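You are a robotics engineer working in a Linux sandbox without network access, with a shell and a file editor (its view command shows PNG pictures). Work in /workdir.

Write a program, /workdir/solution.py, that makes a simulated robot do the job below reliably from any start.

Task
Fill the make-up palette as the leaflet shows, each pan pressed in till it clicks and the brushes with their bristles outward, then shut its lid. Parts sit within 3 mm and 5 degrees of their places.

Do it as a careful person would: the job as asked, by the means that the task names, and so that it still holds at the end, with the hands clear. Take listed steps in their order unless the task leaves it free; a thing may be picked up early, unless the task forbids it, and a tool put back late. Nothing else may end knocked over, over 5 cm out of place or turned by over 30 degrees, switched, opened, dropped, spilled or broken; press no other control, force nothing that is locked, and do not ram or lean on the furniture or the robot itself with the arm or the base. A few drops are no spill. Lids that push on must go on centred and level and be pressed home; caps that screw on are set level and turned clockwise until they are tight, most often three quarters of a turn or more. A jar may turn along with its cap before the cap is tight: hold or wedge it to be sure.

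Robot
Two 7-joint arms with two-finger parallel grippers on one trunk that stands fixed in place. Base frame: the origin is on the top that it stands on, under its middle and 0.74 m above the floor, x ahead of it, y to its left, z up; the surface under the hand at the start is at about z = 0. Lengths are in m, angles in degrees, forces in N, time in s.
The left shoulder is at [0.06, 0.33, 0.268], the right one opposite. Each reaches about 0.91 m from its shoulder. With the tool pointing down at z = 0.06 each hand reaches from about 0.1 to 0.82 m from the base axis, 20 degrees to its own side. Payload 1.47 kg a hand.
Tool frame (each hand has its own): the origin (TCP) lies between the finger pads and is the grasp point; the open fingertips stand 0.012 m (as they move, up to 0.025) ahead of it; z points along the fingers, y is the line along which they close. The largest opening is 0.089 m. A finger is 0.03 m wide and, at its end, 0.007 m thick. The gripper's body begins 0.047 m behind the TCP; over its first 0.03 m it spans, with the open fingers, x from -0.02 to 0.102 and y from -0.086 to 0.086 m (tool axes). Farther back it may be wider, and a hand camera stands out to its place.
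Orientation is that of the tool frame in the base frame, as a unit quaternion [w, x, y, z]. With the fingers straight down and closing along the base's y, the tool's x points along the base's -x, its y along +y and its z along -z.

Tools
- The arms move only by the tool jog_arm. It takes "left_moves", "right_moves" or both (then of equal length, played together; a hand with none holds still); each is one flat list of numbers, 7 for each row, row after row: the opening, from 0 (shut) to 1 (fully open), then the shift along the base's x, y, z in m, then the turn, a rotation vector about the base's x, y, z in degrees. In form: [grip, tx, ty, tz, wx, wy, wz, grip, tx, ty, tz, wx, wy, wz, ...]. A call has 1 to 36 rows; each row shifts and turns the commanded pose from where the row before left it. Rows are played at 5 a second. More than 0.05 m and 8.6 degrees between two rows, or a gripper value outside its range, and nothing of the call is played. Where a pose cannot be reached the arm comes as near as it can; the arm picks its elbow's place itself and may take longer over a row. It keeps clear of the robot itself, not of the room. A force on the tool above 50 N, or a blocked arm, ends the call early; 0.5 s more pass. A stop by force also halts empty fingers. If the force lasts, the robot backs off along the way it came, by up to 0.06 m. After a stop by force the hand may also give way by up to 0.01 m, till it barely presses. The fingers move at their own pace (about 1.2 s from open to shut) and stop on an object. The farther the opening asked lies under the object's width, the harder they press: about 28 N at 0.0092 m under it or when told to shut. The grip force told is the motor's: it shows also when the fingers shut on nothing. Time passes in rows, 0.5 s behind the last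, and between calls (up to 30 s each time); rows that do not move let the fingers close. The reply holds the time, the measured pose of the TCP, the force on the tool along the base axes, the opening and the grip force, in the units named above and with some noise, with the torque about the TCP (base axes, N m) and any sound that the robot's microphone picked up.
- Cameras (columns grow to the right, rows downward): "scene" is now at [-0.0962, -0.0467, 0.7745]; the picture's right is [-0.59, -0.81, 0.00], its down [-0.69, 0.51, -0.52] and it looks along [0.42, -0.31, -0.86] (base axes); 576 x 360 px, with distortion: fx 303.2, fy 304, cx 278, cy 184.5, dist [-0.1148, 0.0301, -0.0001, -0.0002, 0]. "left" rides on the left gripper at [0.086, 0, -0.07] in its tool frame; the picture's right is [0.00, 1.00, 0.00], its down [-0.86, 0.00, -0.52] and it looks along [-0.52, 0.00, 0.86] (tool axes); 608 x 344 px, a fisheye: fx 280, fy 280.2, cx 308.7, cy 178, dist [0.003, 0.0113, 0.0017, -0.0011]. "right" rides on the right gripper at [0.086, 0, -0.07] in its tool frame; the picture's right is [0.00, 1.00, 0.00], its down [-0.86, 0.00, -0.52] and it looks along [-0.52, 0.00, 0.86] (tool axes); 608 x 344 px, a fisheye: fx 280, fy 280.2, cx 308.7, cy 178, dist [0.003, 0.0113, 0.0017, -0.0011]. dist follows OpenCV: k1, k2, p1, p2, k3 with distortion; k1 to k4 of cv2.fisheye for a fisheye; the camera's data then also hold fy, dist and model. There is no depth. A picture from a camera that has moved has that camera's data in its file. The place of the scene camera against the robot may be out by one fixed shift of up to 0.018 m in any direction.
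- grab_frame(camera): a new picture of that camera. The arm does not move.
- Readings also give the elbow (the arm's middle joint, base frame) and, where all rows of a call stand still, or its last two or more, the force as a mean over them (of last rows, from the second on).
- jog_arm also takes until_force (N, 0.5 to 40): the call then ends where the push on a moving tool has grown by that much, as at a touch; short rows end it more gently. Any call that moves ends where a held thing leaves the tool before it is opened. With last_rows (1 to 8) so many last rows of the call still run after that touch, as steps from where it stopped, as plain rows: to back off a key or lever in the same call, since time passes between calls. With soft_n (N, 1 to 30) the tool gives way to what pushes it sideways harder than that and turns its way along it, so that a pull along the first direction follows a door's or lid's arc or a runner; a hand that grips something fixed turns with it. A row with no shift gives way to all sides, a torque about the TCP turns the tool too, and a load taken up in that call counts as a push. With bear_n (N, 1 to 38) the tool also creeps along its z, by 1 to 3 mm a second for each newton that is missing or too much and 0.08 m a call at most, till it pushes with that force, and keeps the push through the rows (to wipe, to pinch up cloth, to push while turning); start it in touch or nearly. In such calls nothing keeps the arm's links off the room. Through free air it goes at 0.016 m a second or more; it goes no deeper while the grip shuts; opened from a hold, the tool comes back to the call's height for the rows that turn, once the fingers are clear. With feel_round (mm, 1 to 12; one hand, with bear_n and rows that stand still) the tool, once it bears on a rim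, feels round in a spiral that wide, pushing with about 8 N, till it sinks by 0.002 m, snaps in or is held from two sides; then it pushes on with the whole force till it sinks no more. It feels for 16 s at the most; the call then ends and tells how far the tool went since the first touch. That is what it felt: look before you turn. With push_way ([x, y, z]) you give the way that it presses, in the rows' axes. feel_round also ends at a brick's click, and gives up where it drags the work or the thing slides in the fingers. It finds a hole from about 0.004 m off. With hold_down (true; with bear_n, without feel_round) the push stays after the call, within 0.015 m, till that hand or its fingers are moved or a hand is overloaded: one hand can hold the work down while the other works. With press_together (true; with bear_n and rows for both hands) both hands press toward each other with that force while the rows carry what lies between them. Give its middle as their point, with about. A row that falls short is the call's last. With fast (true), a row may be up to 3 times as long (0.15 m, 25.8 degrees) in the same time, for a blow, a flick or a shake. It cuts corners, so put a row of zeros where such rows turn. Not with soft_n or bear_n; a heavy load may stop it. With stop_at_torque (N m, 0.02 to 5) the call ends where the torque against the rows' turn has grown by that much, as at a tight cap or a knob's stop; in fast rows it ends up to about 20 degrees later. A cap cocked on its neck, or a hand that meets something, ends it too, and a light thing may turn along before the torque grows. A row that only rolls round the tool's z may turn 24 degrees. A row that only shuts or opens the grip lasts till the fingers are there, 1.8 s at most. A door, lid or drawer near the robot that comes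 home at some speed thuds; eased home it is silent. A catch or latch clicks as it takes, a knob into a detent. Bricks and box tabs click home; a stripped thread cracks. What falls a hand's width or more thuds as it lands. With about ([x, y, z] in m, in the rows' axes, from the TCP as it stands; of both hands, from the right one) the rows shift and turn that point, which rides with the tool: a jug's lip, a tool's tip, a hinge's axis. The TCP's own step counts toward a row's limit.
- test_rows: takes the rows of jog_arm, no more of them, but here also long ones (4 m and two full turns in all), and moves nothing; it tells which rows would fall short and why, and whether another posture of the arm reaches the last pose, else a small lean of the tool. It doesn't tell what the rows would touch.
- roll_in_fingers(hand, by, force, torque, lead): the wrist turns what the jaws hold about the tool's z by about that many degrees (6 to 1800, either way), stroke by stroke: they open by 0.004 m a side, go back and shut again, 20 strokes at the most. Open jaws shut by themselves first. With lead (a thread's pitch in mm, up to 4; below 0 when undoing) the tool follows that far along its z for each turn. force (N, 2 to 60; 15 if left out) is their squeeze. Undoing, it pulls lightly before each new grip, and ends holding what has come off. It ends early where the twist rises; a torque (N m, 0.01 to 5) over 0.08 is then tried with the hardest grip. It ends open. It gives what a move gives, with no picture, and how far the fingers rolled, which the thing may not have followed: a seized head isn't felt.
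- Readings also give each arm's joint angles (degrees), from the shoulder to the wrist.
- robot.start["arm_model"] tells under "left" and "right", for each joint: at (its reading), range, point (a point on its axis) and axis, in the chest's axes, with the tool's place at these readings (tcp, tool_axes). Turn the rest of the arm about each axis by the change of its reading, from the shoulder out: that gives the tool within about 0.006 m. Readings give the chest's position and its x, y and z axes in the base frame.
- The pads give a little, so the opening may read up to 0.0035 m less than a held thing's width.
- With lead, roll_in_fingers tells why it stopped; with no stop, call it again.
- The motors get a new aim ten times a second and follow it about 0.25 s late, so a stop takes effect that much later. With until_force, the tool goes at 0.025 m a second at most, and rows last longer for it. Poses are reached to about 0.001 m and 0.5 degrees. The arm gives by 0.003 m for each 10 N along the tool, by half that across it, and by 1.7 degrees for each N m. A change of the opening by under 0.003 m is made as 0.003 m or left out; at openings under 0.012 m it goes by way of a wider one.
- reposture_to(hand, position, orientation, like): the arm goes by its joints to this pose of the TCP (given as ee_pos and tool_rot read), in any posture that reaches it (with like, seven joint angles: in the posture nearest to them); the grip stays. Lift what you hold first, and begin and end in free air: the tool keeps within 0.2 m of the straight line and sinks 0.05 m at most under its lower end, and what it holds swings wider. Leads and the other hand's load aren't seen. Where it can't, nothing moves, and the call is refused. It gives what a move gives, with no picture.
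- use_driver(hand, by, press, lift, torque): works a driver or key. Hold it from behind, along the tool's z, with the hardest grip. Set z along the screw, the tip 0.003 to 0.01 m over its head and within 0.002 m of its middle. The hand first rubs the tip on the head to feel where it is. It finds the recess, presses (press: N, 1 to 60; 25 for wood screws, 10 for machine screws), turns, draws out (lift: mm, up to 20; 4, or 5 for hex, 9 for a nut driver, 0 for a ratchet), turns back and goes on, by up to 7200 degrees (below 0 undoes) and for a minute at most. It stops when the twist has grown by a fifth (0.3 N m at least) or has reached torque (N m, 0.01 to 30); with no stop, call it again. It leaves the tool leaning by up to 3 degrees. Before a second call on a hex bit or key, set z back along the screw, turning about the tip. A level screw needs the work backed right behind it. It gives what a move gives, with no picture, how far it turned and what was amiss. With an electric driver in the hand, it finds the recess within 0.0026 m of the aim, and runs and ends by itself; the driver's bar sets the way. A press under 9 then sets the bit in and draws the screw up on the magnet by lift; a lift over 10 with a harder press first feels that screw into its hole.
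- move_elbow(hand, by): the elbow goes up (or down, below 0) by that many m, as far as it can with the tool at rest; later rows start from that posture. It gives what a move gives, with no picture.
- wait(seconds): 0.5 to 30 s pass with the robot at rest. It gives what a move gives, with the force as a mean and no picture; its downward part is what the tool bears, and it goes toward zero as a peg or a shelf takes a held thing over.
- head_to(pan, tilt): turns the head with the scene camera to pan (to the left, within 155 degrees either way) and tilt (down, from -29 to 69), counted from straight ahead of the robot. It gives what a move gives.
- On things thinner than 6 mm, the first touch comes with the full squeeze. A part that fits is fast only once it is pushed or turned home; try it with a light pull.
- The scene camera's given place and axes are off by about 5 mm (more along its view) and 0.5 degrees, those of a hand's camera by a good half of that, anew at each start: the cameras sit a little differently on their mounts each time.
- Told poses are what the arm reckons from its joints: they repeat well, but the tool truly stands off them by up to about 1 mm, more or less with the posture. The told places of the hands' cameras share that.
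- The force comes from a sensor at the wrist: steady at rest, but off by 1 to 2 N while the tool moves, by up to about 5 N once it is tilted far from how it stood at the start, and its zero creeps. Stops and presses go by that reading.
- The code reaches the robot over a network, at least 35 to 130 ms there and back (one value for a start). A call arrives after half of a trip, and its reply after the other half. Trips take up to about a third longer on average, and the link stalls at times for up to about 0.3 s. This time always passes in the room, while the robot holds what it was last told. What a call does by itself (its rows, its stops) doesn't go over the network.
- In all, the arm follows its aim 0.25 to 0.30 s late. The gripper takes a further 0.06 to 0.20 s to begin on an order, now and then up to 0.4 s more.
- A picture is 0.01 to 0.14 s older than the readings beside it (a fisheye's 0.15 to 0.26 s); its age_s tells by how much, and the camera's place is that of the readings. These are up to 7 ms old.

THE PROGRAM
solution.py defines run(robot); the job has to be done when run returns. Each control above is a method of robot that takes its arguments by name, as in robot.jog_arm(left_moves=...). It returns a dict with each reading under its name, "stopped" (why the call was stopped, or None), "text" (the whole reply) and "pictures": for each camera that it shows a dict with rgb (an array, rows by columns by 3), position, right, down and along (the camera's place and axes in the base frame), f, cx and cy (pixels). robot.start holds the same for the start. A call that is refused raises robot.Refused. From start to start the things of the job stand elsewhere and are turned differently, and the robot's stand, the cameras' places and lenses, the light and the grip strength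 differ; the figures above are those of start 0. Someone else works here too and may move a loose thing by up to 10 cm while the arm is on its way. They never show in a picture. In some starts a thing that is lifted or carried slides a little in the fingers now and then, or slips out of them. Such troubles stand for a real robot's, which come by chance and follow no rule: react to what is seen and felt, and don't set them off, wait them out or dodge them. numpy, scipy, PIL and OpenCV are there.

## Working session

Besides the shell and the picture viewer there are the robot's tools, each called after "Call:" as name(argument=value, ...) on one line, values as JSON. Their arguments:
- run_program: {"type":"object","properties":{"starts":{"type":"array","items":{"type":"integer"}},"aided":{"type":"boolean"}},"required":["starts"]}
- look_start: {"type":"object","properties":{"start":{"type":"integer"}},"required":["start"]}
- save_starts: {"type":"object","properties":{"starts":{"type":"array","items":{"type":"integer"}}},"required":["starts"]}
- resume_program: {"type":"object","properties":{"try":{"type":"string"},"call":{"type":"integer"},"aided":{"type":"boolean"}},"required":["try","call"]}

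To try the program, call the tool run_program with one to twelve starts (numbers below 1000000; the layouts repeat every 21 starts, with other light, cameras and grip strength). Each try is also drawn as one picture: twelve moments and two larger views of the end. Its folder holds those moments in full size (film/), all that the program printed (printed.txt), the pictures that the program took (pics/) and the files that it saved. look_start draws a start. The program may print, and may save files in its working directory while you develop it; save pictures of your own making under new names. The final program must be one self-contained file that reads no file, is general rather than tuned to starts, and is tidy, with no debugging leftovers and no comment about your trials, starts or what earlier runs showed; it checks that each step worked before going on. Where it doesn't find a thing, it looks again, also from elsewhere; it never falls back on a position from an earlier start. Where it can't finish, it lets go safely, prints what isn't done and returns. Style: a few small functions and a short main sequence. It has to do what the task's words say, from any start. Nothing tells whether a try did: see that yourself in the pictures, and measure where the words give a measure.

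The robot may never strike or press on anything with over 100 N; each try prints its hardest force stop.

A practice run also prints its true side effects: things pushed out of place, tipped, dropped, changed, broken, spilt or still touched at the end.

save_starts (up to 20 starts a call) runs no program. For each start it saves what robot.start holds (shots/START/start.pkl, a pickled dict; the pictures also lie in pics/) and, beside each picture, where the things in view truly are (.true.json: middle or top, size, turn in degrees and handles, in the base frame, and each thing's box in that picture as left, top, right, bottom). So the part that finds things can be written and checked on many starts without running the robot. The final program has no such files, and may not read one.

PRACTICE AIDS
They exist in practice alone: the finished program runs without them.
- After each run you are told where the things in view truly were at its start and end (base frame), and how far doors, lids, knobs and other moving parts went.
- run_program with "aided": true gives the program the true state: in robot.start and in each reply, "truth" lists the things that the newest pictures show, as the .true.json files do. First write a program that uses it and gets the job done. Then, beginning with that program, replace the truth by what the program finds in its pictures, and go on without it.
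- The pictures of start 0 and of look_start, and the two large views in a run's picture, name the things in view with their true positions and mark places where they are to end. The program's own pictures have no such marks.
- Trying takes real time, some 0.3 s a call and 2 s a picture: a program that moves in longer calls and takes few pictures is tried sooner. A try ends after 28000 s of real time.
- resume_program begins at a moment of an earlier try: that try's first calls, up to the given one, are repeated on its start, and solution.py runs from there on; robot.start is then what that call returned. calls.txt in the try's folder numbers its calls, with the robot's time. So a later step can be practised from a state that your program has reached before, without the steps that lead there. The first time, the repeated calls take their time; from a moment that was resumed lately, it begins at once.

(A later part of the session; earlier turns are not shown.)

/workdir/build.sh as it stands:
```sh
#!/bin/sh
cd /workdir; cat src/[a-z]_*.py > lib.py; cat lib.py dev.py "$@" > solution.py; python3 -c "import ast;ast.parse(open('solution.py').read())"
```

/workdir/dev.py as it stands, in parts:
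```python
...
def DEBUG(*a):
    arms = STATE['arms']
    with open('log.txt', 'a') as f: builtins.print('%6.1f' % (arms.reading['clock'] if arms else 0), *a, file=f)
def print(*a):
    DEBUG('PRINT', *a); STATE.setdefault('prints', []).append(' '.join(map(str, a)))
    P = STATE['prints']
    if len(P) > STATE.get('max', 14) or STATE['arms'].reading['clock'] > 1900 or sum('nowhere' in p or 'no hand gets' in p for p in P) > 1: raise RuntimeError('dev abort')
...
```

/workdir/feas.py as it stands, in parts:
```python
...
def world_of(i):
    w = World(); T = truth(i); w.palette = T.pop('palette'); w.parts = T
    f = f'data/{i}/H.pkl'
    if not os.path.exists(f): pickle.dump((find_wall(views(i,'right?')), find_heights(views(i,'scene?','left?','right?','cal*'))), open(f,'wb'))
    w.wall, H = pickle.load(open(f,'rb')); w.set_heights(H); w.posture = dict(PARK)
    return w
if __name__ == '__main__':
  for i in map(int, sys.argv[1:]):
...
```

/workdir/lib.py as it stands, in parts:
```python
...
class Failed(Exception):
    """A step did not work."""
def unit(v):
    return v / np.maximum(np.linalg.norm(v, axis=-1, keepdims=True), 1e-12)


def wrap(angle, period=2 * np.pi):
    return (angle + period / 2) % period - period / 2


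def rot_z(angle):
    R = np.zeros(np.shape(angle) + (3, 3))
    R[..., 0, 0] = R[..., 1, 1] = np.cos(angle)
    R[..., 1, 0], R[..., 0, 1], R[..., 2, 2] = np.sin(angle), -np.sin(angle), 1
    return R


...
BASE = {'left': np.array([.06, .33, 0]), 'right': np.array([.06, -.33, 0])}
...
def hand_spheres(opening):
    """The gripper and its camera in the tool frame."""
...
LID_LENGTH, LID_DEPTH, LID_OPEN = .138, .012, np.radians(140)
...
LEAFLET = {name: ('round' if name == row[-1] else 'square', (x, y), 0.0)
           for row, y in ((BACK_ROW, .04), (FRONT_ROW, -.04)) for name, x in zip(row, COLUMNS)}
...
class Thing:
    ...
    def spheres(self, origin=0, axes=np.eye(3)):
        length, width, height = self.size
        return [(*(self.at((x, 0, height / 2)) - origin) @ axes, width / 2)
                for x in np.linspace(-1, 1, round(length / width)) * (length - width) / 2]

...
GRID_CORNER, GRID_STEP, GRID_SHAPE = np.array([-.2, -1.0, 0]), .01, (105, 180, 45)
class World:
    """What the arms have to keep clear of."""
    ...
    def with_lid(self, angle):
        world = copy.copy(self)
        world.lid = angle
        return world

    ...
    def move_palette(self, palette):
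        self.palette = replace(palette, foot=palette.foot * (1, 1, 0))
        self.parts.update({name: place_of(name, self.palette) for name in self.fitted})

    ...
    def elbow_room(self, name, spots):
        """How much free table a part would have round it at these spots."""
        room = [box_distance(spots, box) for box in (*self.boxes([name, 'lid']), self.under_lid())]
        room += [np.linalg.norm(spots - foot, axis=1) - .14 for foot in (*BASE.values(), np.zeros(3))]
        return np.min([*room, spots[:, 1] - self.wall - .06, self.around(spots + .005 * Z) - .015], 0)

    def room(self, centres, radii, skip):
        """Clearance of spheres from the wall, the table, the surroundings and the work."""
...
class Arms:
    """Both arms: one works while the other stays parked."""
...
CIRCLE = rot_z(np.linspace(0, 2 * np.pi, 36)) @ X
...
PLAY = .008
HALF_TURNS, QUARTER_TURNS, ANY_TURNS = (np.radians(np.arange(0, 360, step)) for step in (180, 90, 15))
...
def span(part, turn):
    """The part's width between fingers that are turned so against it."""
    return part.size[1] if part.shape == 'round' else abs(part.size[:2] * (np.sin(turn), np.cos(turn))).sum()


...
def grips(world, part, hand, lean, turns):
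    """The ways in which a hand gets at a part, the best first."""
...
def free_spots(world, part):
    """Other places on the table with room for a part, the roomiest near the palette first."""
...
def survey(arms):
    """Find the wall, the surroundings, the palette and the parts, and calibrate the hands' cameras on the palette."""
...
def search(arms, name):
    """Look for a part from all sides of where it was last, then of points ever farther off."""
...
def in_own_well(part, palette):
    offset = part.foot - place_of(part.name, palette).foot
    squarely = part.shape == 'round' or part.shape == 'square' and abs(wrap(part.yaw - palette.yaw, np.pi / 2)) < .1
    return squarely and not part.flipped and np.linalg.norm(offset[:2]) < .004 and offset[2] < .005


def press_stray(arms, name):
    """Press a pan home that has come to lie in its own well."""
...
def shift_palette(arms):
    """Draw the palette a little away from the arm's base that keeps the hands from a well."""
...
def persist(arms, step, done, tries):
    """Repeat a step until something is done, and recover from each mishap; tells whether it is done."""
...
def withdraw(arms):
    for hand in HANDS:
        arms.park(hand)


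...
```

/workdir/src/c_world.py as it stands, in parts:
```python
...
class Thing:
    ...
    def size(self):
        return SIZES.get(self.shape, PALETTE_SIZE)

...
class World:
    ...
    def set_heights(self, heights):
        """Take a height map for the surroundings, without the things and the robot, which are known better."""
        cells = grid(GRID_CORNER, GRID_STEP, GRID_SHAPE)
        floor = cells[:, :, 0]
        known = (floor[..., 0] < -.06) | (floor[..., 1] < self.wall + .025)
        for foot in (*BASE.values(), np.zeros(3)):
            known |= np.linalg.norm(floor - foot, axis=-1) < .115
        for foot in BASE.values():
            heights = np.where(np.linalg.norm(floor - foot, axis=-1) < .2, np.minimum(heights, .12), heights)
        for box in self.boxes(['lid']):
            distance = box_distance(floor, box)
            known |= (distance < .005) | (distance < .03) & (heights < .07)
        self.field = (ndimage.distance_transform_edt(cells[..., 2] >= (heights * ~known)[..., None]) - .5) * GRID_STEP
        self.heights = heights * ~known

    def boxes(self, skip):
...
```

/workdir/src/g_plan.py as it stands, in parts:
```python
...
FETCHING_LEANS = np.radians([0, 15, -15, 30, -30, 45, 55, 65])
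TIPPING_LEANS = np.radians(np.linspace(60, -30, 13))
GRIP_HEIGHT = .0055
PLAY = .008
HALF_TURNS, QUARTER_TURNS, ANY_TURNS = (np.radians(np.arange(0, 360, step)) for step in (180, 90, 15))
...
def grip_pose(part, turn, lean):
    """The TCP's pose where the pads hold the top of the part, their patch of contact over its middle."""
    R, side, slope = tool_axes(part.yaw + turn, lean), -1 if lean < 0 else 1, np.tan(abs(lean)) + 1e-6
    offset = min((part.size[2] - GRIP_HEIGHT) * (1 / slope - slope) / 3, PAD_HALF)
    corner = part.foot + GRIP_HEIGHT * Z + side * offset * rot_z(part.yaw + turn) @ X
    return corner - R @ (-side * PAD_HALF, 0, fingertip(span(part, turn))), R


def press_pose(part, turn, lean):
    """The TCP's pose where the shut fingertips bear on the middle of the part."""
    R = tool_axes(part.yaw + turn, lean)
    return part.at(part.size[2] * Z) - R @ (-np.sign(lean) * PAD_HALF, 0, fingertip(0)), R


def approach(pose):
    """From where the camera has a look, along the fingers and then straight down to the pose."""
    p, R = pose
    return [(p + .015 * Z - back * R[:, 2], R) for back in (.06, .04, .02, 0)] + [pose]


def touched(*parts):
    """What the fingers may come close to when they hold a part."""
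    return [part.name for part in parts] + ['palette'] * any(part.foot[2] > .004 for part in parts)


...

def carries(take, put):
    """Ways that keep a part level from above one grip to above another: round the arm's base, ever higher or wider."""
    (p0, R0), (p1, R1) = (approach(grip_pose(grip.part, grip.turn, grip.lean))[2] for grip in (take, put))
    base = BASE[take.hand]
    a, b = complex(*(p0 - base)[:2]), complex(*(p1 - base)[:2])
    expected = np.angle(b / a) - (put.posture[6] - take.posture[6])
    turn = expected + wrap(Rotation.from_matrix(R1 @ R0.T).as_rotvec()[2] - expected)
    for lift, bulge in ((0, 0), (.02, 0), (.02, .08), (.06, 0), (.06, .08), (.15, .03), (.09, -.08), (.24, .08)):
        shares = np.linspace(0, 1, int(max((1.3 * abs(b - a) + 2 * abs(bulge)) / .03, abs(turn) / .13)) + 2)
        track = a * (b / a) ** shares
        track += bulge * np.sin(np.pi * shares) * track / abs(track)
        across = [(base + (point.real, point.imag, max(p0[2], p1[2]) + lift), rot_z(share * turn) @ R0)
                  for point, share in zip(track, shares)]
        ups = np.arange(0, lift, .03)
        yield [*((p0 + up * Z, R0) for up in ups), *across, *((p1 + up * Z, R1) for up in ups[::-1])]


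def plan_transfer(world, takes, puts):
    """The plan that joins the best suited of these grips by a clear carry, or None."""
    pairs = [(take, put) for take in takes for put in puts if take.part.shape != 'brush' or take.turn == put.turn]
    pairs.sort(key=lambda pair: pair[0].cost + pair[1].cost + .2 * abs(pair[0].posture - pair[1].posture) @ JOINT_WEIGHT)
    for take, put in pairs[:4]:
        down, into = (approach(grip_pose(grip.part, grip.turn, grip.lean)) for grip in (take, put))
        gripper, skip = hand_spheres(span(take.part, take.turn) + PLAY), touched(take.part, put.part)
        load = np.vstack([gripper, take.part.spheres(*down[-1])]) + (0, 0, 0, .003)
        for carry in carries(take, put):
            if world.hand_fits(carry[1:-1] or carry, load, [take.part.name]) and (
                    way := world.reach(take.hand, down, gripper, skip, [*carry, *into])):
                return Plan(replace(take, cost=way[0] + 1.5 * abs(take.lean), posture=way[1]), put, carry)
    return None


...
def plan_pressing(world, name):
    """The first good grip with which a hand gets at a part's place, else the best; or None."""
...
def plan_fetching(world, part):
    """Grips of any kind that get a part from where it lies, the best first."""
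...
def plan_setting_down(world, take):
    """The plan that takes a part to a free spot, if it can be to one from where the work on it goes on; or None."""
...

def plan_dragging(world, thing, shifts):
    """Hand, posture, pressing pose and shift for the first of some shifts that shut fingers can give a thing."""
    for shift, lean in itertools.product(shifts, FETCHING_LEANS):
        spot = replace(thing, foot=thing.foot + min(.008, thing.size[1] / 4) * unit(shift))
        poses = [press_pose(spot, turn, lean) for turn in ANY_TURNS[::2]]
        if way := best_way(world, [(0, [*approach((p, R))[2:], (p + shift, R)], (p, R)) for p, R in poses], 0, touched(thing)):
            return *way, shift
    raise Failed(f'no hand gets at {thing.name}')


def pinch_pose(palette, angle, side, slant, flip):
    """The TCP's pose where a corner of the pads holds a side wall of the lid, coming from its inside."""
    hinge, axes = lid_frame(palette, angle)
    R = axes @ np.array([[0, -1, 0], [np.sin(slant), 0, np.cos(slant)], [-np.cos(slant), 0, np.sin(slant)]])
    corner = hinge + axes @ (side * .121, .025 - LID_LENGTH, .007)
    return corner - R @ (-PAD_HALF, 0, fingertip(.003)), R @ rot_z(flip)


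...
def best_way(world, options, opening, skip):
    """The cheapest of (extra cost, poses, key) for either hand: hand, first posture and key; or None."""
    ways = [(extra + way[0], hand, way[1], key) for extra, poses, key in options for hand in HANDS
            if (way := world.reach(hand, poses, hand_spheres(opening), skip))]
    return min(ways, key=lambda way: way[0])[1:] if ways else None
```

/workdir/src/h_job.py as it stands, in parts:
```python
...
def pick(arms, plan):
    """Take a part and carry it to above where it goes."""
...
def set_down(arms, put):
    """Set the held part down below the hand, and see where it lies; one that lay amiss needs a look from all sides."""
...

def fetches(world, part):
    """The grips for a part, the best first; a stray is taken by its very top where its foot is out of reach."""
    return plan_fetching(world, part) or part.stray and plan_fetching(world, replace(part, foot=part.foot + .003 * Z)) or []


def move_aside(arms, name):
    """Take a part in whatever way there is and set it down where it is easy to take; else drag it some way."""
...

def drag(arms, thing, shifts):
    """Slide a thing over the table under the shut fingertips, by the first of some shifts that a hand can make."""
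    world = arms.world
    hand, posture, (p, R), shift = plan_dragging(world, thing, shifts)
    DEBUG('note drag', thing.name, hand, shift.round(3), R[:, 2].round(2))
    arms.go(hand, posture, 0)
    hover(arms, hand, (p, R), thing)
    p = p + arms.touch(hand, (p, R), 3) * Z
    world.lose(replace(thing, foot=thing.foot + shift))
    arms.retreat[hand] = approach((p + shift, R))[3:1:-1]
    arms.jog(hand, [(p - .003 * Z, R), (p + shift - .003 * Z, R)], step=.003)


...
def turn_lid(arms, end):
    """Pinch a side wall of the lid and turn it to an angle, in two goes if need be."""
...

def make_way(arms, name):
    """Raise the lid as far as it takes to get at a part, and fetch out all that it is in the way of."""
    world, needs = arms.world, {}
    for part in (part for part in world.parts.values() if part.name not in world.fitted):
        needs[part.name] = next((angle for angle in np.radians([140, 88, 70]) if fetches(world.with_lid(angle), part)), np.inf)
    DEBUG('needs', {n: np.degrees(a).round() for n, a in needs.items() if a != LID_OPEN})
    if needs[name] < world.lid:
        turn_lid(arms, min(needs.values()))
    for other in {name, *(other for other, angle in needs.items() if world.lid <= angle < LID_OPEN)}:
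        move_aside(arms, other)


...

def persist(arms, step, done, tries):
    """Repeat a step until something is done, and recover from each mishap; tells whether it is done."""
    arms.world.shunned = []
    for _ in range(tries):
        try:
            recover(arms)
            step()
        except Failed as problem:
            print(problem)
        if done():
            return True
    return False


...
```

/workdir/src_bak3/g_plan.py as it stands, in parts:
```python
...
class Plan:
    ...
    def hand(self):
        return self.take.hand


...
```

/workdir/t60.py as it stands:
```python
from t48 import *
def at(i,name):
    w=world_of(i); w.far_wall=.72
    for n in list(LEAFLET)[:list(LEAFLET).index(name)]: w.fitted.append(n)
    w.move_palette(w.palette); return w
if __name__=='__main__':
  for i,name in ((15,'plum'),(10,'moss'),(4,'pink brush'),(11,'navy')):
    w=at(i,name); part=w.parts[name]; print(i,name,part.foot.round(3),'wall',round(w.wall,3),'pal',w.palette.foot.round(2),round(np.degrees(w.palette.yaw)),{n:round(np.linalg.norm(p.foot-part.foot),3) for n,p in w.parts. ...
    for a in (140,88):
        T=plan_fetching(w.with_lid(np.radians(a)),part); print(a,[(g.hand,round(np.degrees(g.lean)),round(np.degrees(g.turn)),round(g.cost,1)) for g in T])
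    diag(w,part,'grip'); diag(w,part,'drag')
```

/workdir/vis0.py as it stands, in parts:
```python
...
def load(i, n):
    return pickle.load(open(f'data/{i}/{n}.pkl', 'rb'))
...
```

```bash
cd /workdir && python3 - <<'EOF'
f = 'src/g_plan.py'
s = open(f).read()
a, b = s.index('def carries'), s.index('def plan_transfer')
s = s[:a] + '''def carries(take, put):
    """Ways that keep a part level from above one grip to above another: round the arm's base, ever higher or wider."""
    down, into = (approach(grip_pose(grip.part, grip.turn, grip.lean))[2::-1] for grip in (take, put))
    base, R0, R1 = BASE[take.hand], down[0][1], into[0][1]
    for back, lift, bulge in CARRIES:
        p0, p1 = down[back][0], into[back][0]
        a, b = complex(*(p0 - base)[:2]), complex(*(p1 - base)[:2])
        expected = np.angle(b / a) - (put.posture[6] - take.posture[6])
        turn = expected + wrap(Rotation.from_matrix(R1 @ R0.T).as_rotvec()[2] - expected)
        shares = np.linspace(0, 1, int(max((1.3 * abs(b - a) + 2 * abs(bulge)) / .03, abs(turn) / .13)) + 2)
        track = a * (b / a) ** shares
        track += bulge * np.sin(np.pi * shares) * track / abs(track)
        across = [(base + (point.real, point.imag, max(p0[2], p1[2]) + lift), rot_z(share * turn) @ R0)
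                  for point, share in zip(track, shares)]
        ups = np.arange(0, lift, .03)
        yield [*down[:back], *((p0 + up * Z, R0) for up in ups), *across,
               *((p1 + up * Z, R1) for up in ups[::-1]), *into[:back][::-1]]


''' + s[b:]
s = s.replace('''GRIP_HEIGHT = .0055
''', '''# Ways to carry: steps back along the fingers, the lift beyond that, and the bulge away from the arm's base.
CARRIES = ((0, 0, 0), (0, .02, 0), (0, .02, .08), (2, 0, 0), (2, .06, 0), (2, .03, .08), (2, .12, .03), (2, .06, -.08),
           (2, .2, .08))
GRIP_HEIGHT = .0055
''')
open(f, 'w').write(s)
EOF
./build.sh; cat > t61.py <<'EOF'
from t60 import *
for i,name in ((15,'plum'),(11,'navy'),(4,'pink brush')):
    w=at(i,name); part=w.parts[name]
    for take in plan_fetching(w,part)[:4]:
        t=time.time(); p=plan_setting_down(w,take); print(i,take.hand,round(np.degrees(take.lean)),p and (p.cost,p.put.part.foot,len(p.carry)),round(time.time()-t),flush=True)
EOF
cat > t62.py <<'EOF'
from t60 import *
for i,name in ((10,'moss'),(15,'plum')):
  w=at(i,name); part=w.parts[name]
  for d in (.05,.03):
    shifts=d*CIRCLE[:-1:3]; room=w.elbow_room(name,part.foot+shifts)
    for k in np.argsort(-room)[:6]:
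        t=time.time()
        try: h,q,(P,R),sh=plan_dragging(w,part,[shifts[k]]); r=(h,np.degrees(np.arccos(-R[2,2])).round(),deg(q))
        except Failed: r=None
        print(i,shifts[k][:2].round(3),room[k].round(3),r,round(time.time()-t),flush=True)
w=at(17,'champagne'); print(w.palette)
shift = .03 * unit(min((w.palette.foot - base for base in BASE.values()), key=np.linalg.norm)); print(shift)
for n in LEAFLET:
    put=plan_pressing(w,n); print(n,put and (put.hand,round(np.degrees(put.lean)),round(put.cost,1)),end='; ')
EOF
(timeout 560 python3 t61.py > o1.txt 2>&1 &) ; timeout 560 python3 t62.py > o2.txt 2>&1; cat o1.txt o2.txt
```

```text
15 right 55 None 1
15 left 55 None 2
15 left 65 None 1
15 left 55 None 2
11 right 45 (np.float64(4.043617819542678), array([ 0.38, -0.3 ,  0.  ]), 38) 4
11 right 55 (np.float64(4.053725693371678), array([ 0.3 , -0.34,  0.  ]), 40) 1
11 right 55 None 6
11 right 65 None 2
4 right 65 None 2
10 [-0.04  -0.029] 0.002 None 2
10 [ 0.047 -0.018] -0.004 None 4
10 [ 0.031 -0.039] -0.008 None 2
10 [-0.05  -0.004] -0.01 None 3
10 [-0.02  -0.046] -0.015 None 1
10 [0.05 0.  ] -0.015 ('right', np.float64(45.0), [79, 84, -87, 13, 47, 91, 101]) 2
10 [ 0.004 -0.03 ] 0.001 None 2
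10 [-0.012 -0.028] 0.001 None 2
10 [ 0.019 -0.023] -0.0 None 2
10 [-0.024 -0.018] -0.005 None 3
10 [ 0.028 -0.011] -0.012 None 4
10 [-0.03  -0.003] -0.018 ('right', np.float64(65.0), [49, 33, -69, 21, 4, 72, 147]) 4
15 [ 0.031 -0.039] 0.009 None 0
15 [ 0.007 -0.05 ] 0.007 None 0
15 [ 0.047 -0.018] 0.004 None 0
15 [-0.02  -0.046] -0.004 None 1
15 [0.05 0.  ] -0.006 None 0
15 [-0.04  -0.029] -0.024 None 1
15 [ 0.019 -0.023] -0.01 None 0
15 [ 0.004 -0.03 ] -0.011 None 0
15 [ 0.028 -0.011] -0.014 None 1
15 [-0.012 -0.028] -0.019 None 1
15 [0.03 0.  ] -0.02 None 1
15 [-0.024 -0.018] -0.032 ('left', np.float64(55.0), [130, 87, 79, 19, -46, 96, -103]) 1
Thing(name='palette', shape='palette', foot=array([ 0.221, -0.395,  0.   ]), yaw=np.float64(-1.6057029118347832), stray=False, flipped=False)
[ 0.02781841 -0.01123103  0.        ]
champagne ('left', 0, np.float64(1.0)); gilt ('left', 0, np.float64(1.3)); copper ('left', 15, np.float64(1.5)); cocoa ('left', 15, np.float64(1.8)); plum ('right', 0, np.float64(1.9)); petal ('right', 0, np.float64(1.2)); frost ('left', -15, np.float64(1.9)); slate ('right', 45, np.float64(3.3)); moss ('left', -15, np.float64(2.4)); lagoon ('right', 45, np.float64(2.5)); navy ('right', 30, np.float64(2.0)); poppy ('right', 15, np.float64(1.8)); pink brush ('left', 15, np.float64(1.9)); white brush ('right', 15, np.float64(1.8)); 
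```

```bash
cd /workdir && cat > t63.py <<'EOF'
from t60 import *
w=at(15,'plum'); part=w.parts['plum']
i0,j0=[int(round(v)) for v in (part.foot-GRID_CORNER)[:2]/GRID_STEP]
np.set_printoptions(linewidth=200)
print((w.heights[i0-10:i0+14:2,j0-14:j0+14]*100).round().astype(int))
for take in plan_fetching(w,part)[:3]:
    down=approach(grip_pose(part,take.turn,take.lean)); g=hand_spheres(span(part,take.turn)+PLAY); load=np.vstack([g,part.spheres(*down[-1])])+(0,0,0,.003)
    print(take.hand,[(w.room(np.array([p+load[:,:3]@R.T]),load[:,3]*1.25,['plum'])[0]*1e3).round().tolist() for p,R in down[:3]], down[0][1][:,2].round(2))
    for spot in itertools.islice(free_spots(w,part),3):
        turned = (replace(part, foot=spot, yaw=part.yaw + turn) for turn in ANY_TURNS[::3])
        puts = [put for there in turned for put in grips(w, there, take.hand, take.lean, [take.turn])]
        print('  ',spot,len(puts),[[int(1e3*w.room(np.array([p+load[:,:3]@R.T for p,R in c[1:-1]]),load[:,3]*1.25,['plum']).min()) for c in carries(take,put)] for put in puts[:2]])
EOF
python3 t63.py
```

```text
[[ 0  0  0  0  0  0  0  0  0  0  0  0  0  0  0  0  0  0  0  0  0  0  0  0  0  0  0  0]
 [ 0  0  0  0  0  0  0  0  0  0  0  0  0  0  0  0  0  0  0  0  0  0  0  0  0  0  0  0]
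 [ 0  0  0  0  0  0  0  0  0  0  0  0  0  0  0  0  0  0  0  0  0  0  0  0  0  0  0  0]
 [ 0  0  0  0  0  0  0  0  0  0  0  0  0  0  0  0  0  0  0  0  0  0  0  0  0  0  0  0]
 [ 0  0  0  0  0  0  0  0  0  0  0  0  0  0  0  0  0  0  0  0  0  0  0  0  0  0  0  0]
 [ 0  0  0  0  0  0  0  0  0  0  0  0 12  0  0  0  0  0  0  0  0  0  0  0  0  0  0  0]
 [ 0  0  0  0  0  0  0  0  0  0  0  0  0  8  0  0  0  0  0  0  0  0  0  0  0  0  0  0]
 [ 0  0  0  0  0  0  0  0  0  0  0  0  0  0  0  0  0  0  0  0  0  0  0  0  0  0  0  0]
 [ 0  0  0  0  0  0  0  0  0  0  0  0  0  0  0  0  0  0  0  0  0  0  0  0  0  0  0  0]
 [ 0  0  0  0  0  0  0  0  0  0  0  0  0  0  0  0  0  0  0  0  0  0  0  0  0  0  0  0]
 [ 0  0  0  0  0  0  0  0  0  0  0  0  0  0  0  0  0  0  0  0  0  0  0  0  0  0  0  0]
 [ 0  0  0  0  0  0  0  0  0  0  0  0  0  0  0  0  0  0  6  6  6  6  6  5  5  0  0  3]]
right [[492.0, 33.0, 2.0, 50.0], [497.0, 21.0, -13.0, 47.0], [503.0, 10.0, -18.0, 37.0]] [-0.27  0.77 -0.57]
   [0.4   0.176 0.   ] 3 [[-16, -17, -27, -13, -13, -13, -13, -13, -13], [-18, -18, -27, -13, -13, -16, -13, -13, -13]]
   [0.42  0.096 0.   ] 2 [[-20, -20, -21, -13, -13, -13, -13, -13, -13], [-14, -17, -17, -13, -13, -13, -13, -13, -13]]
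   [ 0.14  -0.144  0.   ] 4 [[-1, -17, -17, -13, -13, -13, -13, -13, -13], [-1, -17, -17, -13, -13, -13, -13, -13, -13]]
left [[492.0, 33.0, 2.0, 50.0], [497.0, 21.0, -13.0, 47.0], [503.0, 10.0, -18.0, 37.0]] [-0.27  0.77 -0.57]
   [0.4   0.176 0.   ] 4 [[-50, -44, -27, -33, -22, -13, -16, -15, -13], [-19, -19, -17, -13, -13, -13, -13, -13, -13]]
   [0.42  0.096 0.   ] 4 [[-18, -18, -17, -13, -13, -13, -13, -13, -13], [-18, -18, -17, -13, -13, -13, -13, -15, -13]]
   [ 0.14  -0.144  0.   ] 3 [[-16, -17, -17, -13, -13, -13, -13, -13, -13], [-16, -17, -17, -13, -13, -13, -13, -13, -13]]
left [[438.0, 24.0, 7.0, 31.0], [448.0, 15.0, -10.0, 24.0], [458.0, 7.0, -20.0, 16.0]] [-0.51  0.75 -0.42]
   [0.4   0.176 0.   ] 2 [[-17, -20, -20, -10, -10, -10, -10, -21, -10], [-61, -61, -42, -58, -45, -10, -36, -39, -10]]
   [0.42  0.096 0.   ] 0 []
   [ 0.14  -0.144  0.   ] 1 [[-16, -20, -20, -10, -10, -10, -10, -10, -10]]
```

```bash
cd /workdir && python3 - <<'EOF'
def sub(f, a, b, n=1):
    s = open(f).read(); assert s.count(a) >= 1, (f, a); open(f, 'w').write(s.replace(a, b) if n == 0 else s.replace(a, b, n))
sub('src/c_world.py', '''        self.field = (ndimage.distance_transform_edt(cells[..., 2] >= (heights * ~known)[..., None]) - .5) * GRID_STEP
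        self.heights = heights * ~known
''', '''        self.heights = ndimage.grey_opening(heights * ~known, 2)
        self.field = (ndimage.distance_transform_edt(cells[..., 2] >= self.heights[..., None]) - .5) * GRID_STEP
''')
f='src/g_plan.py'
s=open(f).read()
a,b=s.index('def plan_dragging'),s.index('def pinch_pose(')
s=s[:a]+'''def plan_aside(world, part):
    """The plan that takes a part, a stray also by its very top, to where it is easier to take; or None."""
    for higher in (0, .003)[:1 + part.stray]:
        for take in plan_fetching(world, replace(part, foot=part.foot + higher * Z))[:4]:
            if plan := plan_setting_down(world, take):
                return plan
    return None


def freeing_shifts(world, part):
    """Short ways over the table for a part, those to more room and toward the palette first."""
    shifts = .05 * rot_z(ANY_TURNS[::2]) @ X
    ends = part.foot + shifts
    worth = np.minimum(world.elbow_room(part.name, ends), .04) - .3 * np.linalg.norm(ends - world.palette.foot, axis=1)
    return shifts[np.argsort(-worth)]


def plan_dragging(world, thing, shifts):
    """Hand, posture, pressing pose and shift for the first of some shifts that shut fingers can give a thing."""
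    skip = touched(thing) + world.fitted * (thing is world.palette)
    for shift, lean in itertools.product(shifts, FETCHING_LEANS):
        spot = replace(thing, foot=thing.foot + min(.008, thing.size[1] / 4) * unit(shift))
        poses = [press_pose(spot, turn, lean) for turn in ANY_TURNS[::2]]
        if way := best_way(world, [(0, [*approach((p, R))[2:], (p + shift, R)], (p, R)) for p, R in poses], 0, skip):
            return *way, shift
    raise Failed(f'no hand gets at {thing.name}')


'''+s[b:]
open(f,'w').write(s)

f='src/h_job.py'
s=open(f).read()
a,b=s.index('def fetches'),s.index('def drag(')
s=s[:a]+'''def move_aside(arms, plan):
    DEBUG('note aside', plan.take.part.name, plan.take.hand, round(np.degrees(plan.take.lean)), round(plan.cost, 1), plan.put.part.foot.round(2))
    pick(arms, plan)
    set_down(arms, plan.put)


'''+s[b:]
a,b=s.index('def make_way'),s.index('def persist')
s=s[:a]+'''def fetch_from_under_lid(arms, angle):
    """Raise the lid to an angle and fetch out all parts that it was in the way of."""
    world = arms.world
    if world.lid > angle:
        turn_lid(arms, angle)
    ...


# ---------------------------------------------------------------- the job

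'''+s[b:]
open(f,'w').write(s)
EOF
grep -n "needs" runs/029*/log.txt runs/030*/log.txt | cut -c1-200
```

```text
runs/030_start17/log.txt:208: 329.4 needs {'frost': 88} True
```

```bash
cd /workdir && python3 - <<'EOF'
f='src/h_job.py'
s=open(f).read()
a,b=s.index('def fetch_from_under_lid'),s.index('def persist')
s=s[:a]+'''# ---------------------------------------------------------------- the job

def make_way(arms, part):
    """Where no hand can go on with a part: shift the palette, set the part aside, raise the lid off it, or drag it."""
    world = arms.world
    put = plan_pressing(world.with_lid(LID_OPEN), part.name)
    if (put is None or put.cost > 3.5) and not world.palette_shifted:
        return shift_palette(arms)
    for angle in dict.fromkeys((world.lid, *np.radians([88, 70]), LID_OPEN)):
        if plan := plan_aside(world.with_lid(angle), part):
            return move_aside(arms, plan) if angle == world.lid else turn_lid(arms, angle)
    return drag(arms, part, freeing_shifts(world, part))


def fit_step(arms, name):
    """Do the next thing that brings a part nearer to its place."""
    world = arms.world
    if name not in world.parts and in_own_well(search(arms, name), world.palette):
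        return press_stray(arms, name)
    part = world.parts[name]
    plan = None if part.stray else (plan_turning if part.flipped else plan_fitting)(world.with_lid(LID_OPEN), part)
    DEBUG('plan', name, plan and (('turn', plan.hand) if part.flipped else (plan.take.hand, round(np.degrees(plan.take.lean)), round(np.degrees(plan.put.turn)))), plan and round(plan.cost, 1))
    if not plan:
        return make_way(arms, part)
    if world.lid != LID_OPEN:
        return turn_lid(arms, LID_OPEN)
    return (turn_over if part.flipped else insert)(arms, plan)


'''+s[b:]
open(f,'w').write(s)
EOF
./build.sh
cat > t40.py <<'EOF'
# offline feasibility of the whole sequence, with the real decision logic
from feas import *
import lib, types
def desc(p): return '%s%d/%d n%d c%.1f'%(p.take.hand[0].upper(),np.degrees(p.take.lean),np.degrees(p.put.turn),len(p.carry),p.take.cost)
out=[]
def insert(a,p):
    w=a.world; w.posture[p.take.hand]=p.put.posture; w.fitted.append(p.take.part.name); w.move_palette(w.palette)
    if p.cost>3.5 or out[-1][-1]==']': out[-1]+=desc(p)
def move_aside(a,p): a.world.parts[p.put.part.name]=p.put.part; out[-1]+='[aside %s]'%desc(p)
def turn_lid(a,e): a.world.lid=e; out[-1]+='[lid %d]'%np.degrees(e).round()
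def turn_over(a,t): a.world.parts[t.part.name]=replace(t.part,flipped=False); out[-1]+='[turn %s %.1f]'%(t.hand,t.cost)
def drag(a,t,shifts):
    h,_,(P,R),sh=plan_dragging(a.world,t,shifts); out[-1]+='[drag %s %s %d %s]'%(t.name[:3],h,np.degrees(np.arccos(-R[2,2])),sh[:2].round(2))
    if t.name!='palette': a.world.parts[t.name]=replace(t,foot=t.foot+sh)
for f in (insert,move_aside,turn_lid,turn_over,drag): setattr(lib,f.__name__,f)
lib.DEBUG=lambda *a:None
def play(w,names=LEAFLET):
    arms=types.SimpleNamespace(world=w); out.clear(); t0=time.time(); worst=0
    for name in names:
        t=time.time(); out.append(name[:4])
        try:
            for k in range(8):
                if name not in w.fitted: lib.fit_step(arms,name)
        except Failed as e: out[-1]+=' !%s'%e
        if name not in w.fitted: out[-1]+=' FAIL'; w.fitted.append(name); w.move_palette(w.palette)
        worst=max(worst,time.time()-t)
    return 'T%d/%d '%(time.time()-t0,worst)+'; '.join(o for o in out if len(o)>4)
if __name__=='__main__':
  for i in map(int,sys.argv[1:]):
    w=world_of(i); w.far_wall=.72; print(i,play(w),flush=True)
EOF
(timeout 570 python3 t40.py 1 4 5 6 7 8 9 18 19 > o1.txt 2>&1 &) ; timeout 570 python3 t40.py 17 15 10 11 14 16 > o2.txt 2>&1; cat o1.txt o2.txt
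```

```text
1 T112/77 plumR45/180 n22 c4.1; fros[drag fro left 55 [0.   0.05]]L45/90 n15 c3.7; moss[aside R45/330 n32 c3.3]R0/0 n7 c0.4; lago[aside R65/270 n10 c4.8]L0/180 n18 c0.4; popp[aside L-29/150 n17 c1.8]L0/180 n17 c0.4; whit[aside R14/0 n46 c2.0]R0/180 n13 c1.0
4 T40/13 plumR45/0 n19 c4.1; peta[lid 88][aside R0/180 n22 c0.7][lid 140]R0/0 n7 c0.5; lagoR14/0 n22 c3.9; pink[lid 88][aside L0/180 n16 c1.2][lid 140]L0/0 n28 c2.0
5 T32/24 cham[aside R55/225 n8 c3.9]R0/0 n15 c1.0; plum[aside R-29/135 n27 c2.6]R0/0 n9 c0.6
6 T24/5 whit[lid 88][aside L45/180 n28 c2.8][lid 140]L14/180 n13 c1.4
7 T15/3 whit[aside R0/180 n21 c7.1]L0/180 n22 c0.8
17 T33/13 fros[lid 88][aside R29/270 n38 c2.7][lid 140]L-14/270 n6 c1.5; slat[drag pal right 0 [ 0.03 -0.01]]L45/180 n13 c4.0; pinkR-14/0 n13 c4.1
15 T36/22 gilt[lid 88][aside L45/270 n9 c2.6][lid 140]R0/0 n11 c0.5; plum[aside R45/45 n14 c3.1]R0/0 n18 c0.9
10 T75/36 peta[lid 88][aside R45/150 n17 c3.4][lid 140]L0/180 n25 c0.7; moss[drag mos right 45 [0.05 0.  ]]R45/180 n16 c4.4; whit[aside R0/0 n31 c3.5]L0/180 n19 c1.6
11 T36/14 gilt[lid 88][aside R-14/90 n28 c1.1][lid 140]R0/0 n11 c1.3; coco[lid 88][aside R0/90 n29 c1.1][lid 140]R0/0 n12 c1.0; lago[aside R-14/29 n14 c1.7]R0/180 n7 c1.1; navy[aside R45/239 n38 c4.0]R0/180 n14 c0.3; whit[aside R14/180 n40 c2.6]R0/180 n15 c0.7
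14 T18/10 lago[lid 88][aside R-14/270 n22 c1.4][lid 140]R0/0 n11 c1.3; pink[lid 70][aside R29/180 n21 c2.7][lid 140]R0/0 n16 c1.2; whit[drag whi right 45 [0.04 0.02]]L0/180 n8 c1.7
16 T46/33 petaR45/210 n46 c4.0; moss[aside R65/300 n31 c3.6]R0/0 n11 c1.3; navy[aside L-29/150 n14 c3.2]L0/180 n7 c1.2
```

```bash
cd /workdir && cat o1.txt | tail -4; cat > x_flip.py <<'EOF'

# ---- dev: turn some pans over on purpose, then let the program put them right
def _run(robot):
    world = World(); arms = Arms(robot, world); survey(arms)
    for name in ('champagne', 'petal', 'slate'):
        world.parts[name] = replace(world.parts[name], flipped=True)
        persist(arms, lambda: fit_step(arms, name), lambda: name in world.fitted, 12)
    withdraw(arms); print('fitted', world.fitted)
EOF
./build.sh x_flip.py
```

```text
4 T40/13 plumR45/0 n19 c4.1; peta[lid 88][aside R0/180 n22 c0.7][lid 140]R0/0 n7 c0.5; lagoR14/0 n22 c3.9; pink[lid 88][aside L0/180 n16 c1.2][lid 140]L0/0 n28 c2.0
5 T32/24 cham[aside R55/225 n8 c3.9]R0/0 n15 c1.0; plum[aside R-29/135 n27 c2.6]R0/0 n9 c0.6
6 T24/5 whit[lid 88][aside L45/180 n28 c2.8][lid 140]L14/180 n13 c1.4
7 T15/3 whit[aside R0/180 n21 c7.1]L0/180 n22 c0.8
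```

Call:
run_program(starts=[0,7,9], aided=true)

```text
start 0: the program ran to its end; ended at 167 s after 102 calls; force stops 0; side effects: none; picture: runs/031_start0/film.png
truly, at the start (base frame, m): make-up palette middle [0.279, -0.269, 0.007], turned -84.0 degrees; pink eye brush middle [0.391, -0.011, 0.005], turned -121.0 degrees; white eye brush middle [0.328, -0.606, 0.005], turned 36.0 degrees; champagne eye shadow pan middle [0.342, -0.495, 0.006], turned 13.0 degrees; gilt eye shadow pan middle [0.041, -0.136, 0.006], turned -178.0 degrees; copper eye shadow pan middle [0.161, -0.374, 0.006], turned -166.0 degrees; cocoa eye shadow pan middle [0.168, 0.064, 0.006], turned 139.0 degrees; plum eye shadow pan middle [0.283, 0.048, 0.006], turned 149.0 degrees; frost eye shadow pan middle [0.05, -0.451, 0.006], turned -108.0 degrees; slate eye shadow pan middle [0.389, -0.102, 0.006], turned 6.0 degrees; moss eye shadow pan middle [0.41, -0.532, 0.006], turned -177.0 degrees; lagoon eye shadow pan middle [0.22, -0.524, 0.006], turned 28.0 degrees; navy eye shadow pan middle [0.11, -0.191, 0.006], turned 138.0 degrees; petal blush pan middle [0.141, -0.597, 0.006], turned -133.0 degrees; poppy blush pan middle [0.144, -0.003, 0.006], turned -153.0 degrees; header card middle [0.401, 0.175, 0.104], turned -90.0 degrees
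truly, at the end (base frame, m): make-up palette middle [0.279, -0.269, 0.007], turned -84.0 degrees; pink eye brush middle [0.391, -0.011, 0.005], turned -121.0 degrees; white eye brush middle [0.328, -0.606, 0.005], turned 36.0 degrees; champagne eye shadow pan middle [0.3, -0.544, 0.006], turned 14.0 degrees; gilt eye shadow pan middle [0.041, -0.136, 0.006], turned -178.0 degrees; copper eye shadow pan middle [0.161, -0.374, 0.006], turned -166.0 degrees; cocoa eye shadow pan middle [0.168, 0.064, 0.006], turned 139.0 degrees; plum eye shadow pan middle [0.283, 0.048, 0.006], turned 149.0 degrees; frost eye shadow pan middle [0.05, -0.451, 0.006], turned -108.0 degrees; slate eye shadow pan middle [0.389, -0.102, 0.006], turned 6.0 degrees; moss eye shadow pan middle [0.41, -0.532, 0.006], turned -177.0 degrees; lagoon eye shadow pan middle [0.22, -0.524, 0.006], turned 28.0 degrees; navy eye shadow pan middle [0.11, -0.191, 0.006], turned 138.0 degrees; petal blush pan middle [0.141, -0.597, 0.006], turned -133.0 degrees; poppy blush pan middle [0.144, -0.003, 0.006], turned -153.0 degrees; make-up palette lid middle [0.408, -0.256, 0.052], turned to 140.0 degrees (shut 0.0, open 140.0)
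truly, parts that move: make-up palette lid turns from 0 (shut) to 140 (open) degrees: 140 at the start, 140 to 140 on the way, 140 at the end
       ~~~~~~^^^^^^^^^^^^
  File "solution.py", line 1403, in search
    DEBUG('note found', name, part.shape, 'stray' * part.stray, 'flipped' * part.flipped, ERR(part))
                                          ~~~~~~~~^~~~~~~~~~~~
TypeError: can't multiply sequence by non-int of type 'numpy.bool'

0 mishaps; 
real 258 cpu 16 MB 296 clock 166.7 pics 24

start 7: the program ran to its end; ended at 200 s after 117 calls; force stops 0; side effects: none; picture: runs/031_start7/film.png
truly, at the start (base frame, m): make-up palette middle [0.271, -0.073, 0.007], turned -87.0 degrees; pink eye brush middle [0.384, 0.188, 0.005], turned -63.0 degrees; white eye brush middle [0.209, -0.323, 0.005], turned 112.0 degrees; champagne eye shadow pan middle [0.107, -0.109, 0.006], turned -20.0 degrees; gilt eye shadow pan middle [0.13, 0.031, 0.006], turned 131.0 degrees; copper eye shadow pan middle [0.488, -0.367, 0.006], turned 15.0 degrees; cocoa eye shadow pan middle [0.022, 0.086, 0.006], turned -27.0 degrees; plum eye shadow pan middle [0.378, 0.099, 0.006], turned 56.0 degrees; frost eye shadow pan middle [0.301, -0.267, 0.006], turned -161.0 degrees; slate eye shadow pan middle [0.157, 0.129, 0.006], turned 92.0 degrees; moss eye shadow pan middle [0.255, -0.407, 0.006], turned 145.0 degrees; lagoon eye shadow pan middle [0.366, -0.297, 0.006], turned -146.0 degrees; navy eye shadow pan middle [0.304, 0.155, 0.006], turned -28.0 degrees; petal blush pan middle [0.138, -0.175, 0.006], turned -172.0 degrees; poppy blush pan middle [0.054, 0.163, 0.006], turned -106.0 degrees; header card middle [0.401, 0.375, 0.104], turned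 -90.0 degrees
truly, at the end (base frame, m): make-up palette middle [0.271, -0.073, 0.007], turned -87.0 degrees; pink eye brush middle [0.384, 0.188, 0.005], turned -63.0 degrees; white eye brush middle [0.209, -0.323, 0.005], turned 112.0 degrees; champagne eye shadow pan middle [0.16, -0.104, 0.006], turned -21.0 degrees; gilt eye shadow pan middle [0.13, 0.031, 0.006], turned 131.0 degrees; copper eye shadow pan middle [0.488, -0.367, 0.006], turned 15.0 degrees; cocoa eye shadow pan middle [0.022, 0.086, 0.006], turned -27.0 degrees; plum eye shadow pan middle [0.378, 0.099, 0.006], turned 56.0 degrees; frost eye shadow pan middle [0.301, -0.267, 0.006], turned -161.0 degrees; slate eye shadow pan middle [0.157, 0.129, 0.006], turned 92.0 degrees; moss eye shadow pan middle [0.255, -0.407, 0.006], turned 145.0 degrees; lagoon eye shadow pan middle [0.366, -0.297, 0.006], turned -146.0 degrees; navy eye shadow pan middle [0.304, 0.155, 0.006], turned -28.0 degrees; petal blush pan middle [0.138, -0.175, 0.006], turned -172.0 degrees; poppy blush pan middle [0.054, 0.163, 0.006], turned -106.0 degrees; make-up palette lid middle [0.401, -0.065, 0.052], turned to 140.0 degrees (shut 0.0, open 140.0)
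truly, parts that move: make-up palette lid turns from 0 (shut) to 140 (open) degrees: 140 at the start, 140 to 140 on the way, 140 at the end
       ~~~~~~^^^^^^^^^^^^
  File "solution.py", line 1403, in search
    DEBUG('note found', name, part.shape, 'stray' * part.stray, 'flipped' * part.flipped, ERR(part))
                                          ~~~~~~~~^~~~~~~~~~~~
TypeError: can't multiply sequence by non-int of type 'numpy.bool'

0 mishaps; 
real 298 cpu 23 MB 676 clock 199.7 pics 24

start 9: the program ran to its end; ended at 221 s after 127 calls; force stops 0; side effects: none; picture: runs/031_start9/film.png
truly, at the start (base frame, m): make-up palette middle [0.325, -0.204, 0.007], turned 175.0 degrees; pink eye brush middle [0.32, 0.014, 0.005], turned -83.0 degrees; white eye brush middle [0.137, -0.4, 0.005], turned 2.0 degrees; champagne eye shadow pan middle [0.257, -0.549, 0.006], turned 59.0 degrees; gilt eye shadow pan middle [0.246, 0.132, 0.006], turned -34.0 degrees; copper eye shadow pan middle [0.148, -0.246, 0.006], turned -134.0 degrees; cocoa eye shadow pan middle [0.493, 0.077, 0.006], turned 68.0 degrees; plum eye shadow pan middle [0.165, 0.002, 0.006], turned -146.0 degrees; frost eye shadow pan middle [0.349, -0.394, 0.006], turned -70.0 degrees; slate eye shadow pan middle [0.265, -0.02, 0.006], turned 123.0 degrees; moss eye shadow pan middle [0.392, -0.449, 0.006], turned -74.0 degrees; lagoon eye shadow pan middle [0.182, -0.318, 0.006], turned 160.0 degrees; navy eye shadow pan middle [0.421, -0.079, 0.006], turned 26.0 degrees; petal blush pan middle [0.426, -0.323, 0.006], turned 175.0 degrees; poppy blush pan middle [0.187, -0.077, 0.006], turned 151.0 degrees; make-up palette lid middle [0.314, -0.334, 0.052],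 turned to 140.0 degrees (shut 0.0, open 140.0)
truly, at the end (base frame, m): make-up palette middle [0.326, -0.202, 0.007], turned 176.0 degrees; pink eye brush middle [0.32, 0.014, 0.005], turned -83.0 degrees; white eye brush middle [0.137, -0.4, 0.005], turned 2.0 degrees; champagne eye shadow pan middle [0.403, 0.038, 0.006], turned 158.0 degrees; gilt eye shadow pan middle [0.246, 0.132, 0.006], turned -34.0 degrees; copper eye shadow pan middle [0.148, -0.246, 0.006], turned -134.0 degrees; cocoa eye shadow pan middle [0.493, 0.077, 0.006], turned 68.0 degrees; plum eye shadow pan middle [0.165, 0.002, 0.006], turned -146.0 degrees; frost eye shadow pan middle [0.349, -0.394, 0.006], turned -70.0 degrees; slate eye shadow pan middle [0.265, -0.02, 0.006], turned 123.0 degrees; moss eye shadow pan middle [0.392, -0.449, 0.006], turned -74.0 degrees; lagoon eye shadow pan middle [0.182, -0.318, 0.006], turned 160.0 degrees; navy eye shadow pan middle [0.421, -0.079, 0.006], turned 26.0 degrees; petal blush pan middle [0.426, -0.323, 0.006], turned 175.0 degrees; poppy blush pan middle [0.187, -0.077, 0.006], turned 151.0 degrees; header card middle [0.401, 0.275, 0.104], turned -90.0 degrees
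truly, parts that move: make-up palette lid turns from 0 (shut) to 140 (open) degrees: 140 at the start, 89.9 to 140 on the way, 89.9 at the end
       ~~~~~~^^^^^^^^^^^^
  File "solution.py", line 1403, in search
    DEBUG('note found', name, part.shape, 'stray' * part.stray, 'flipped' * part.flipped, ERR(part))
                                          ~~~~~~~~^~~~~~~~~~~~
TypeError: can't multiply sequence by non-int of type 'numpy.bool'

0 mishaps; 
real 351 cpu 28 MB 367 clock 220.6 pics 28
```

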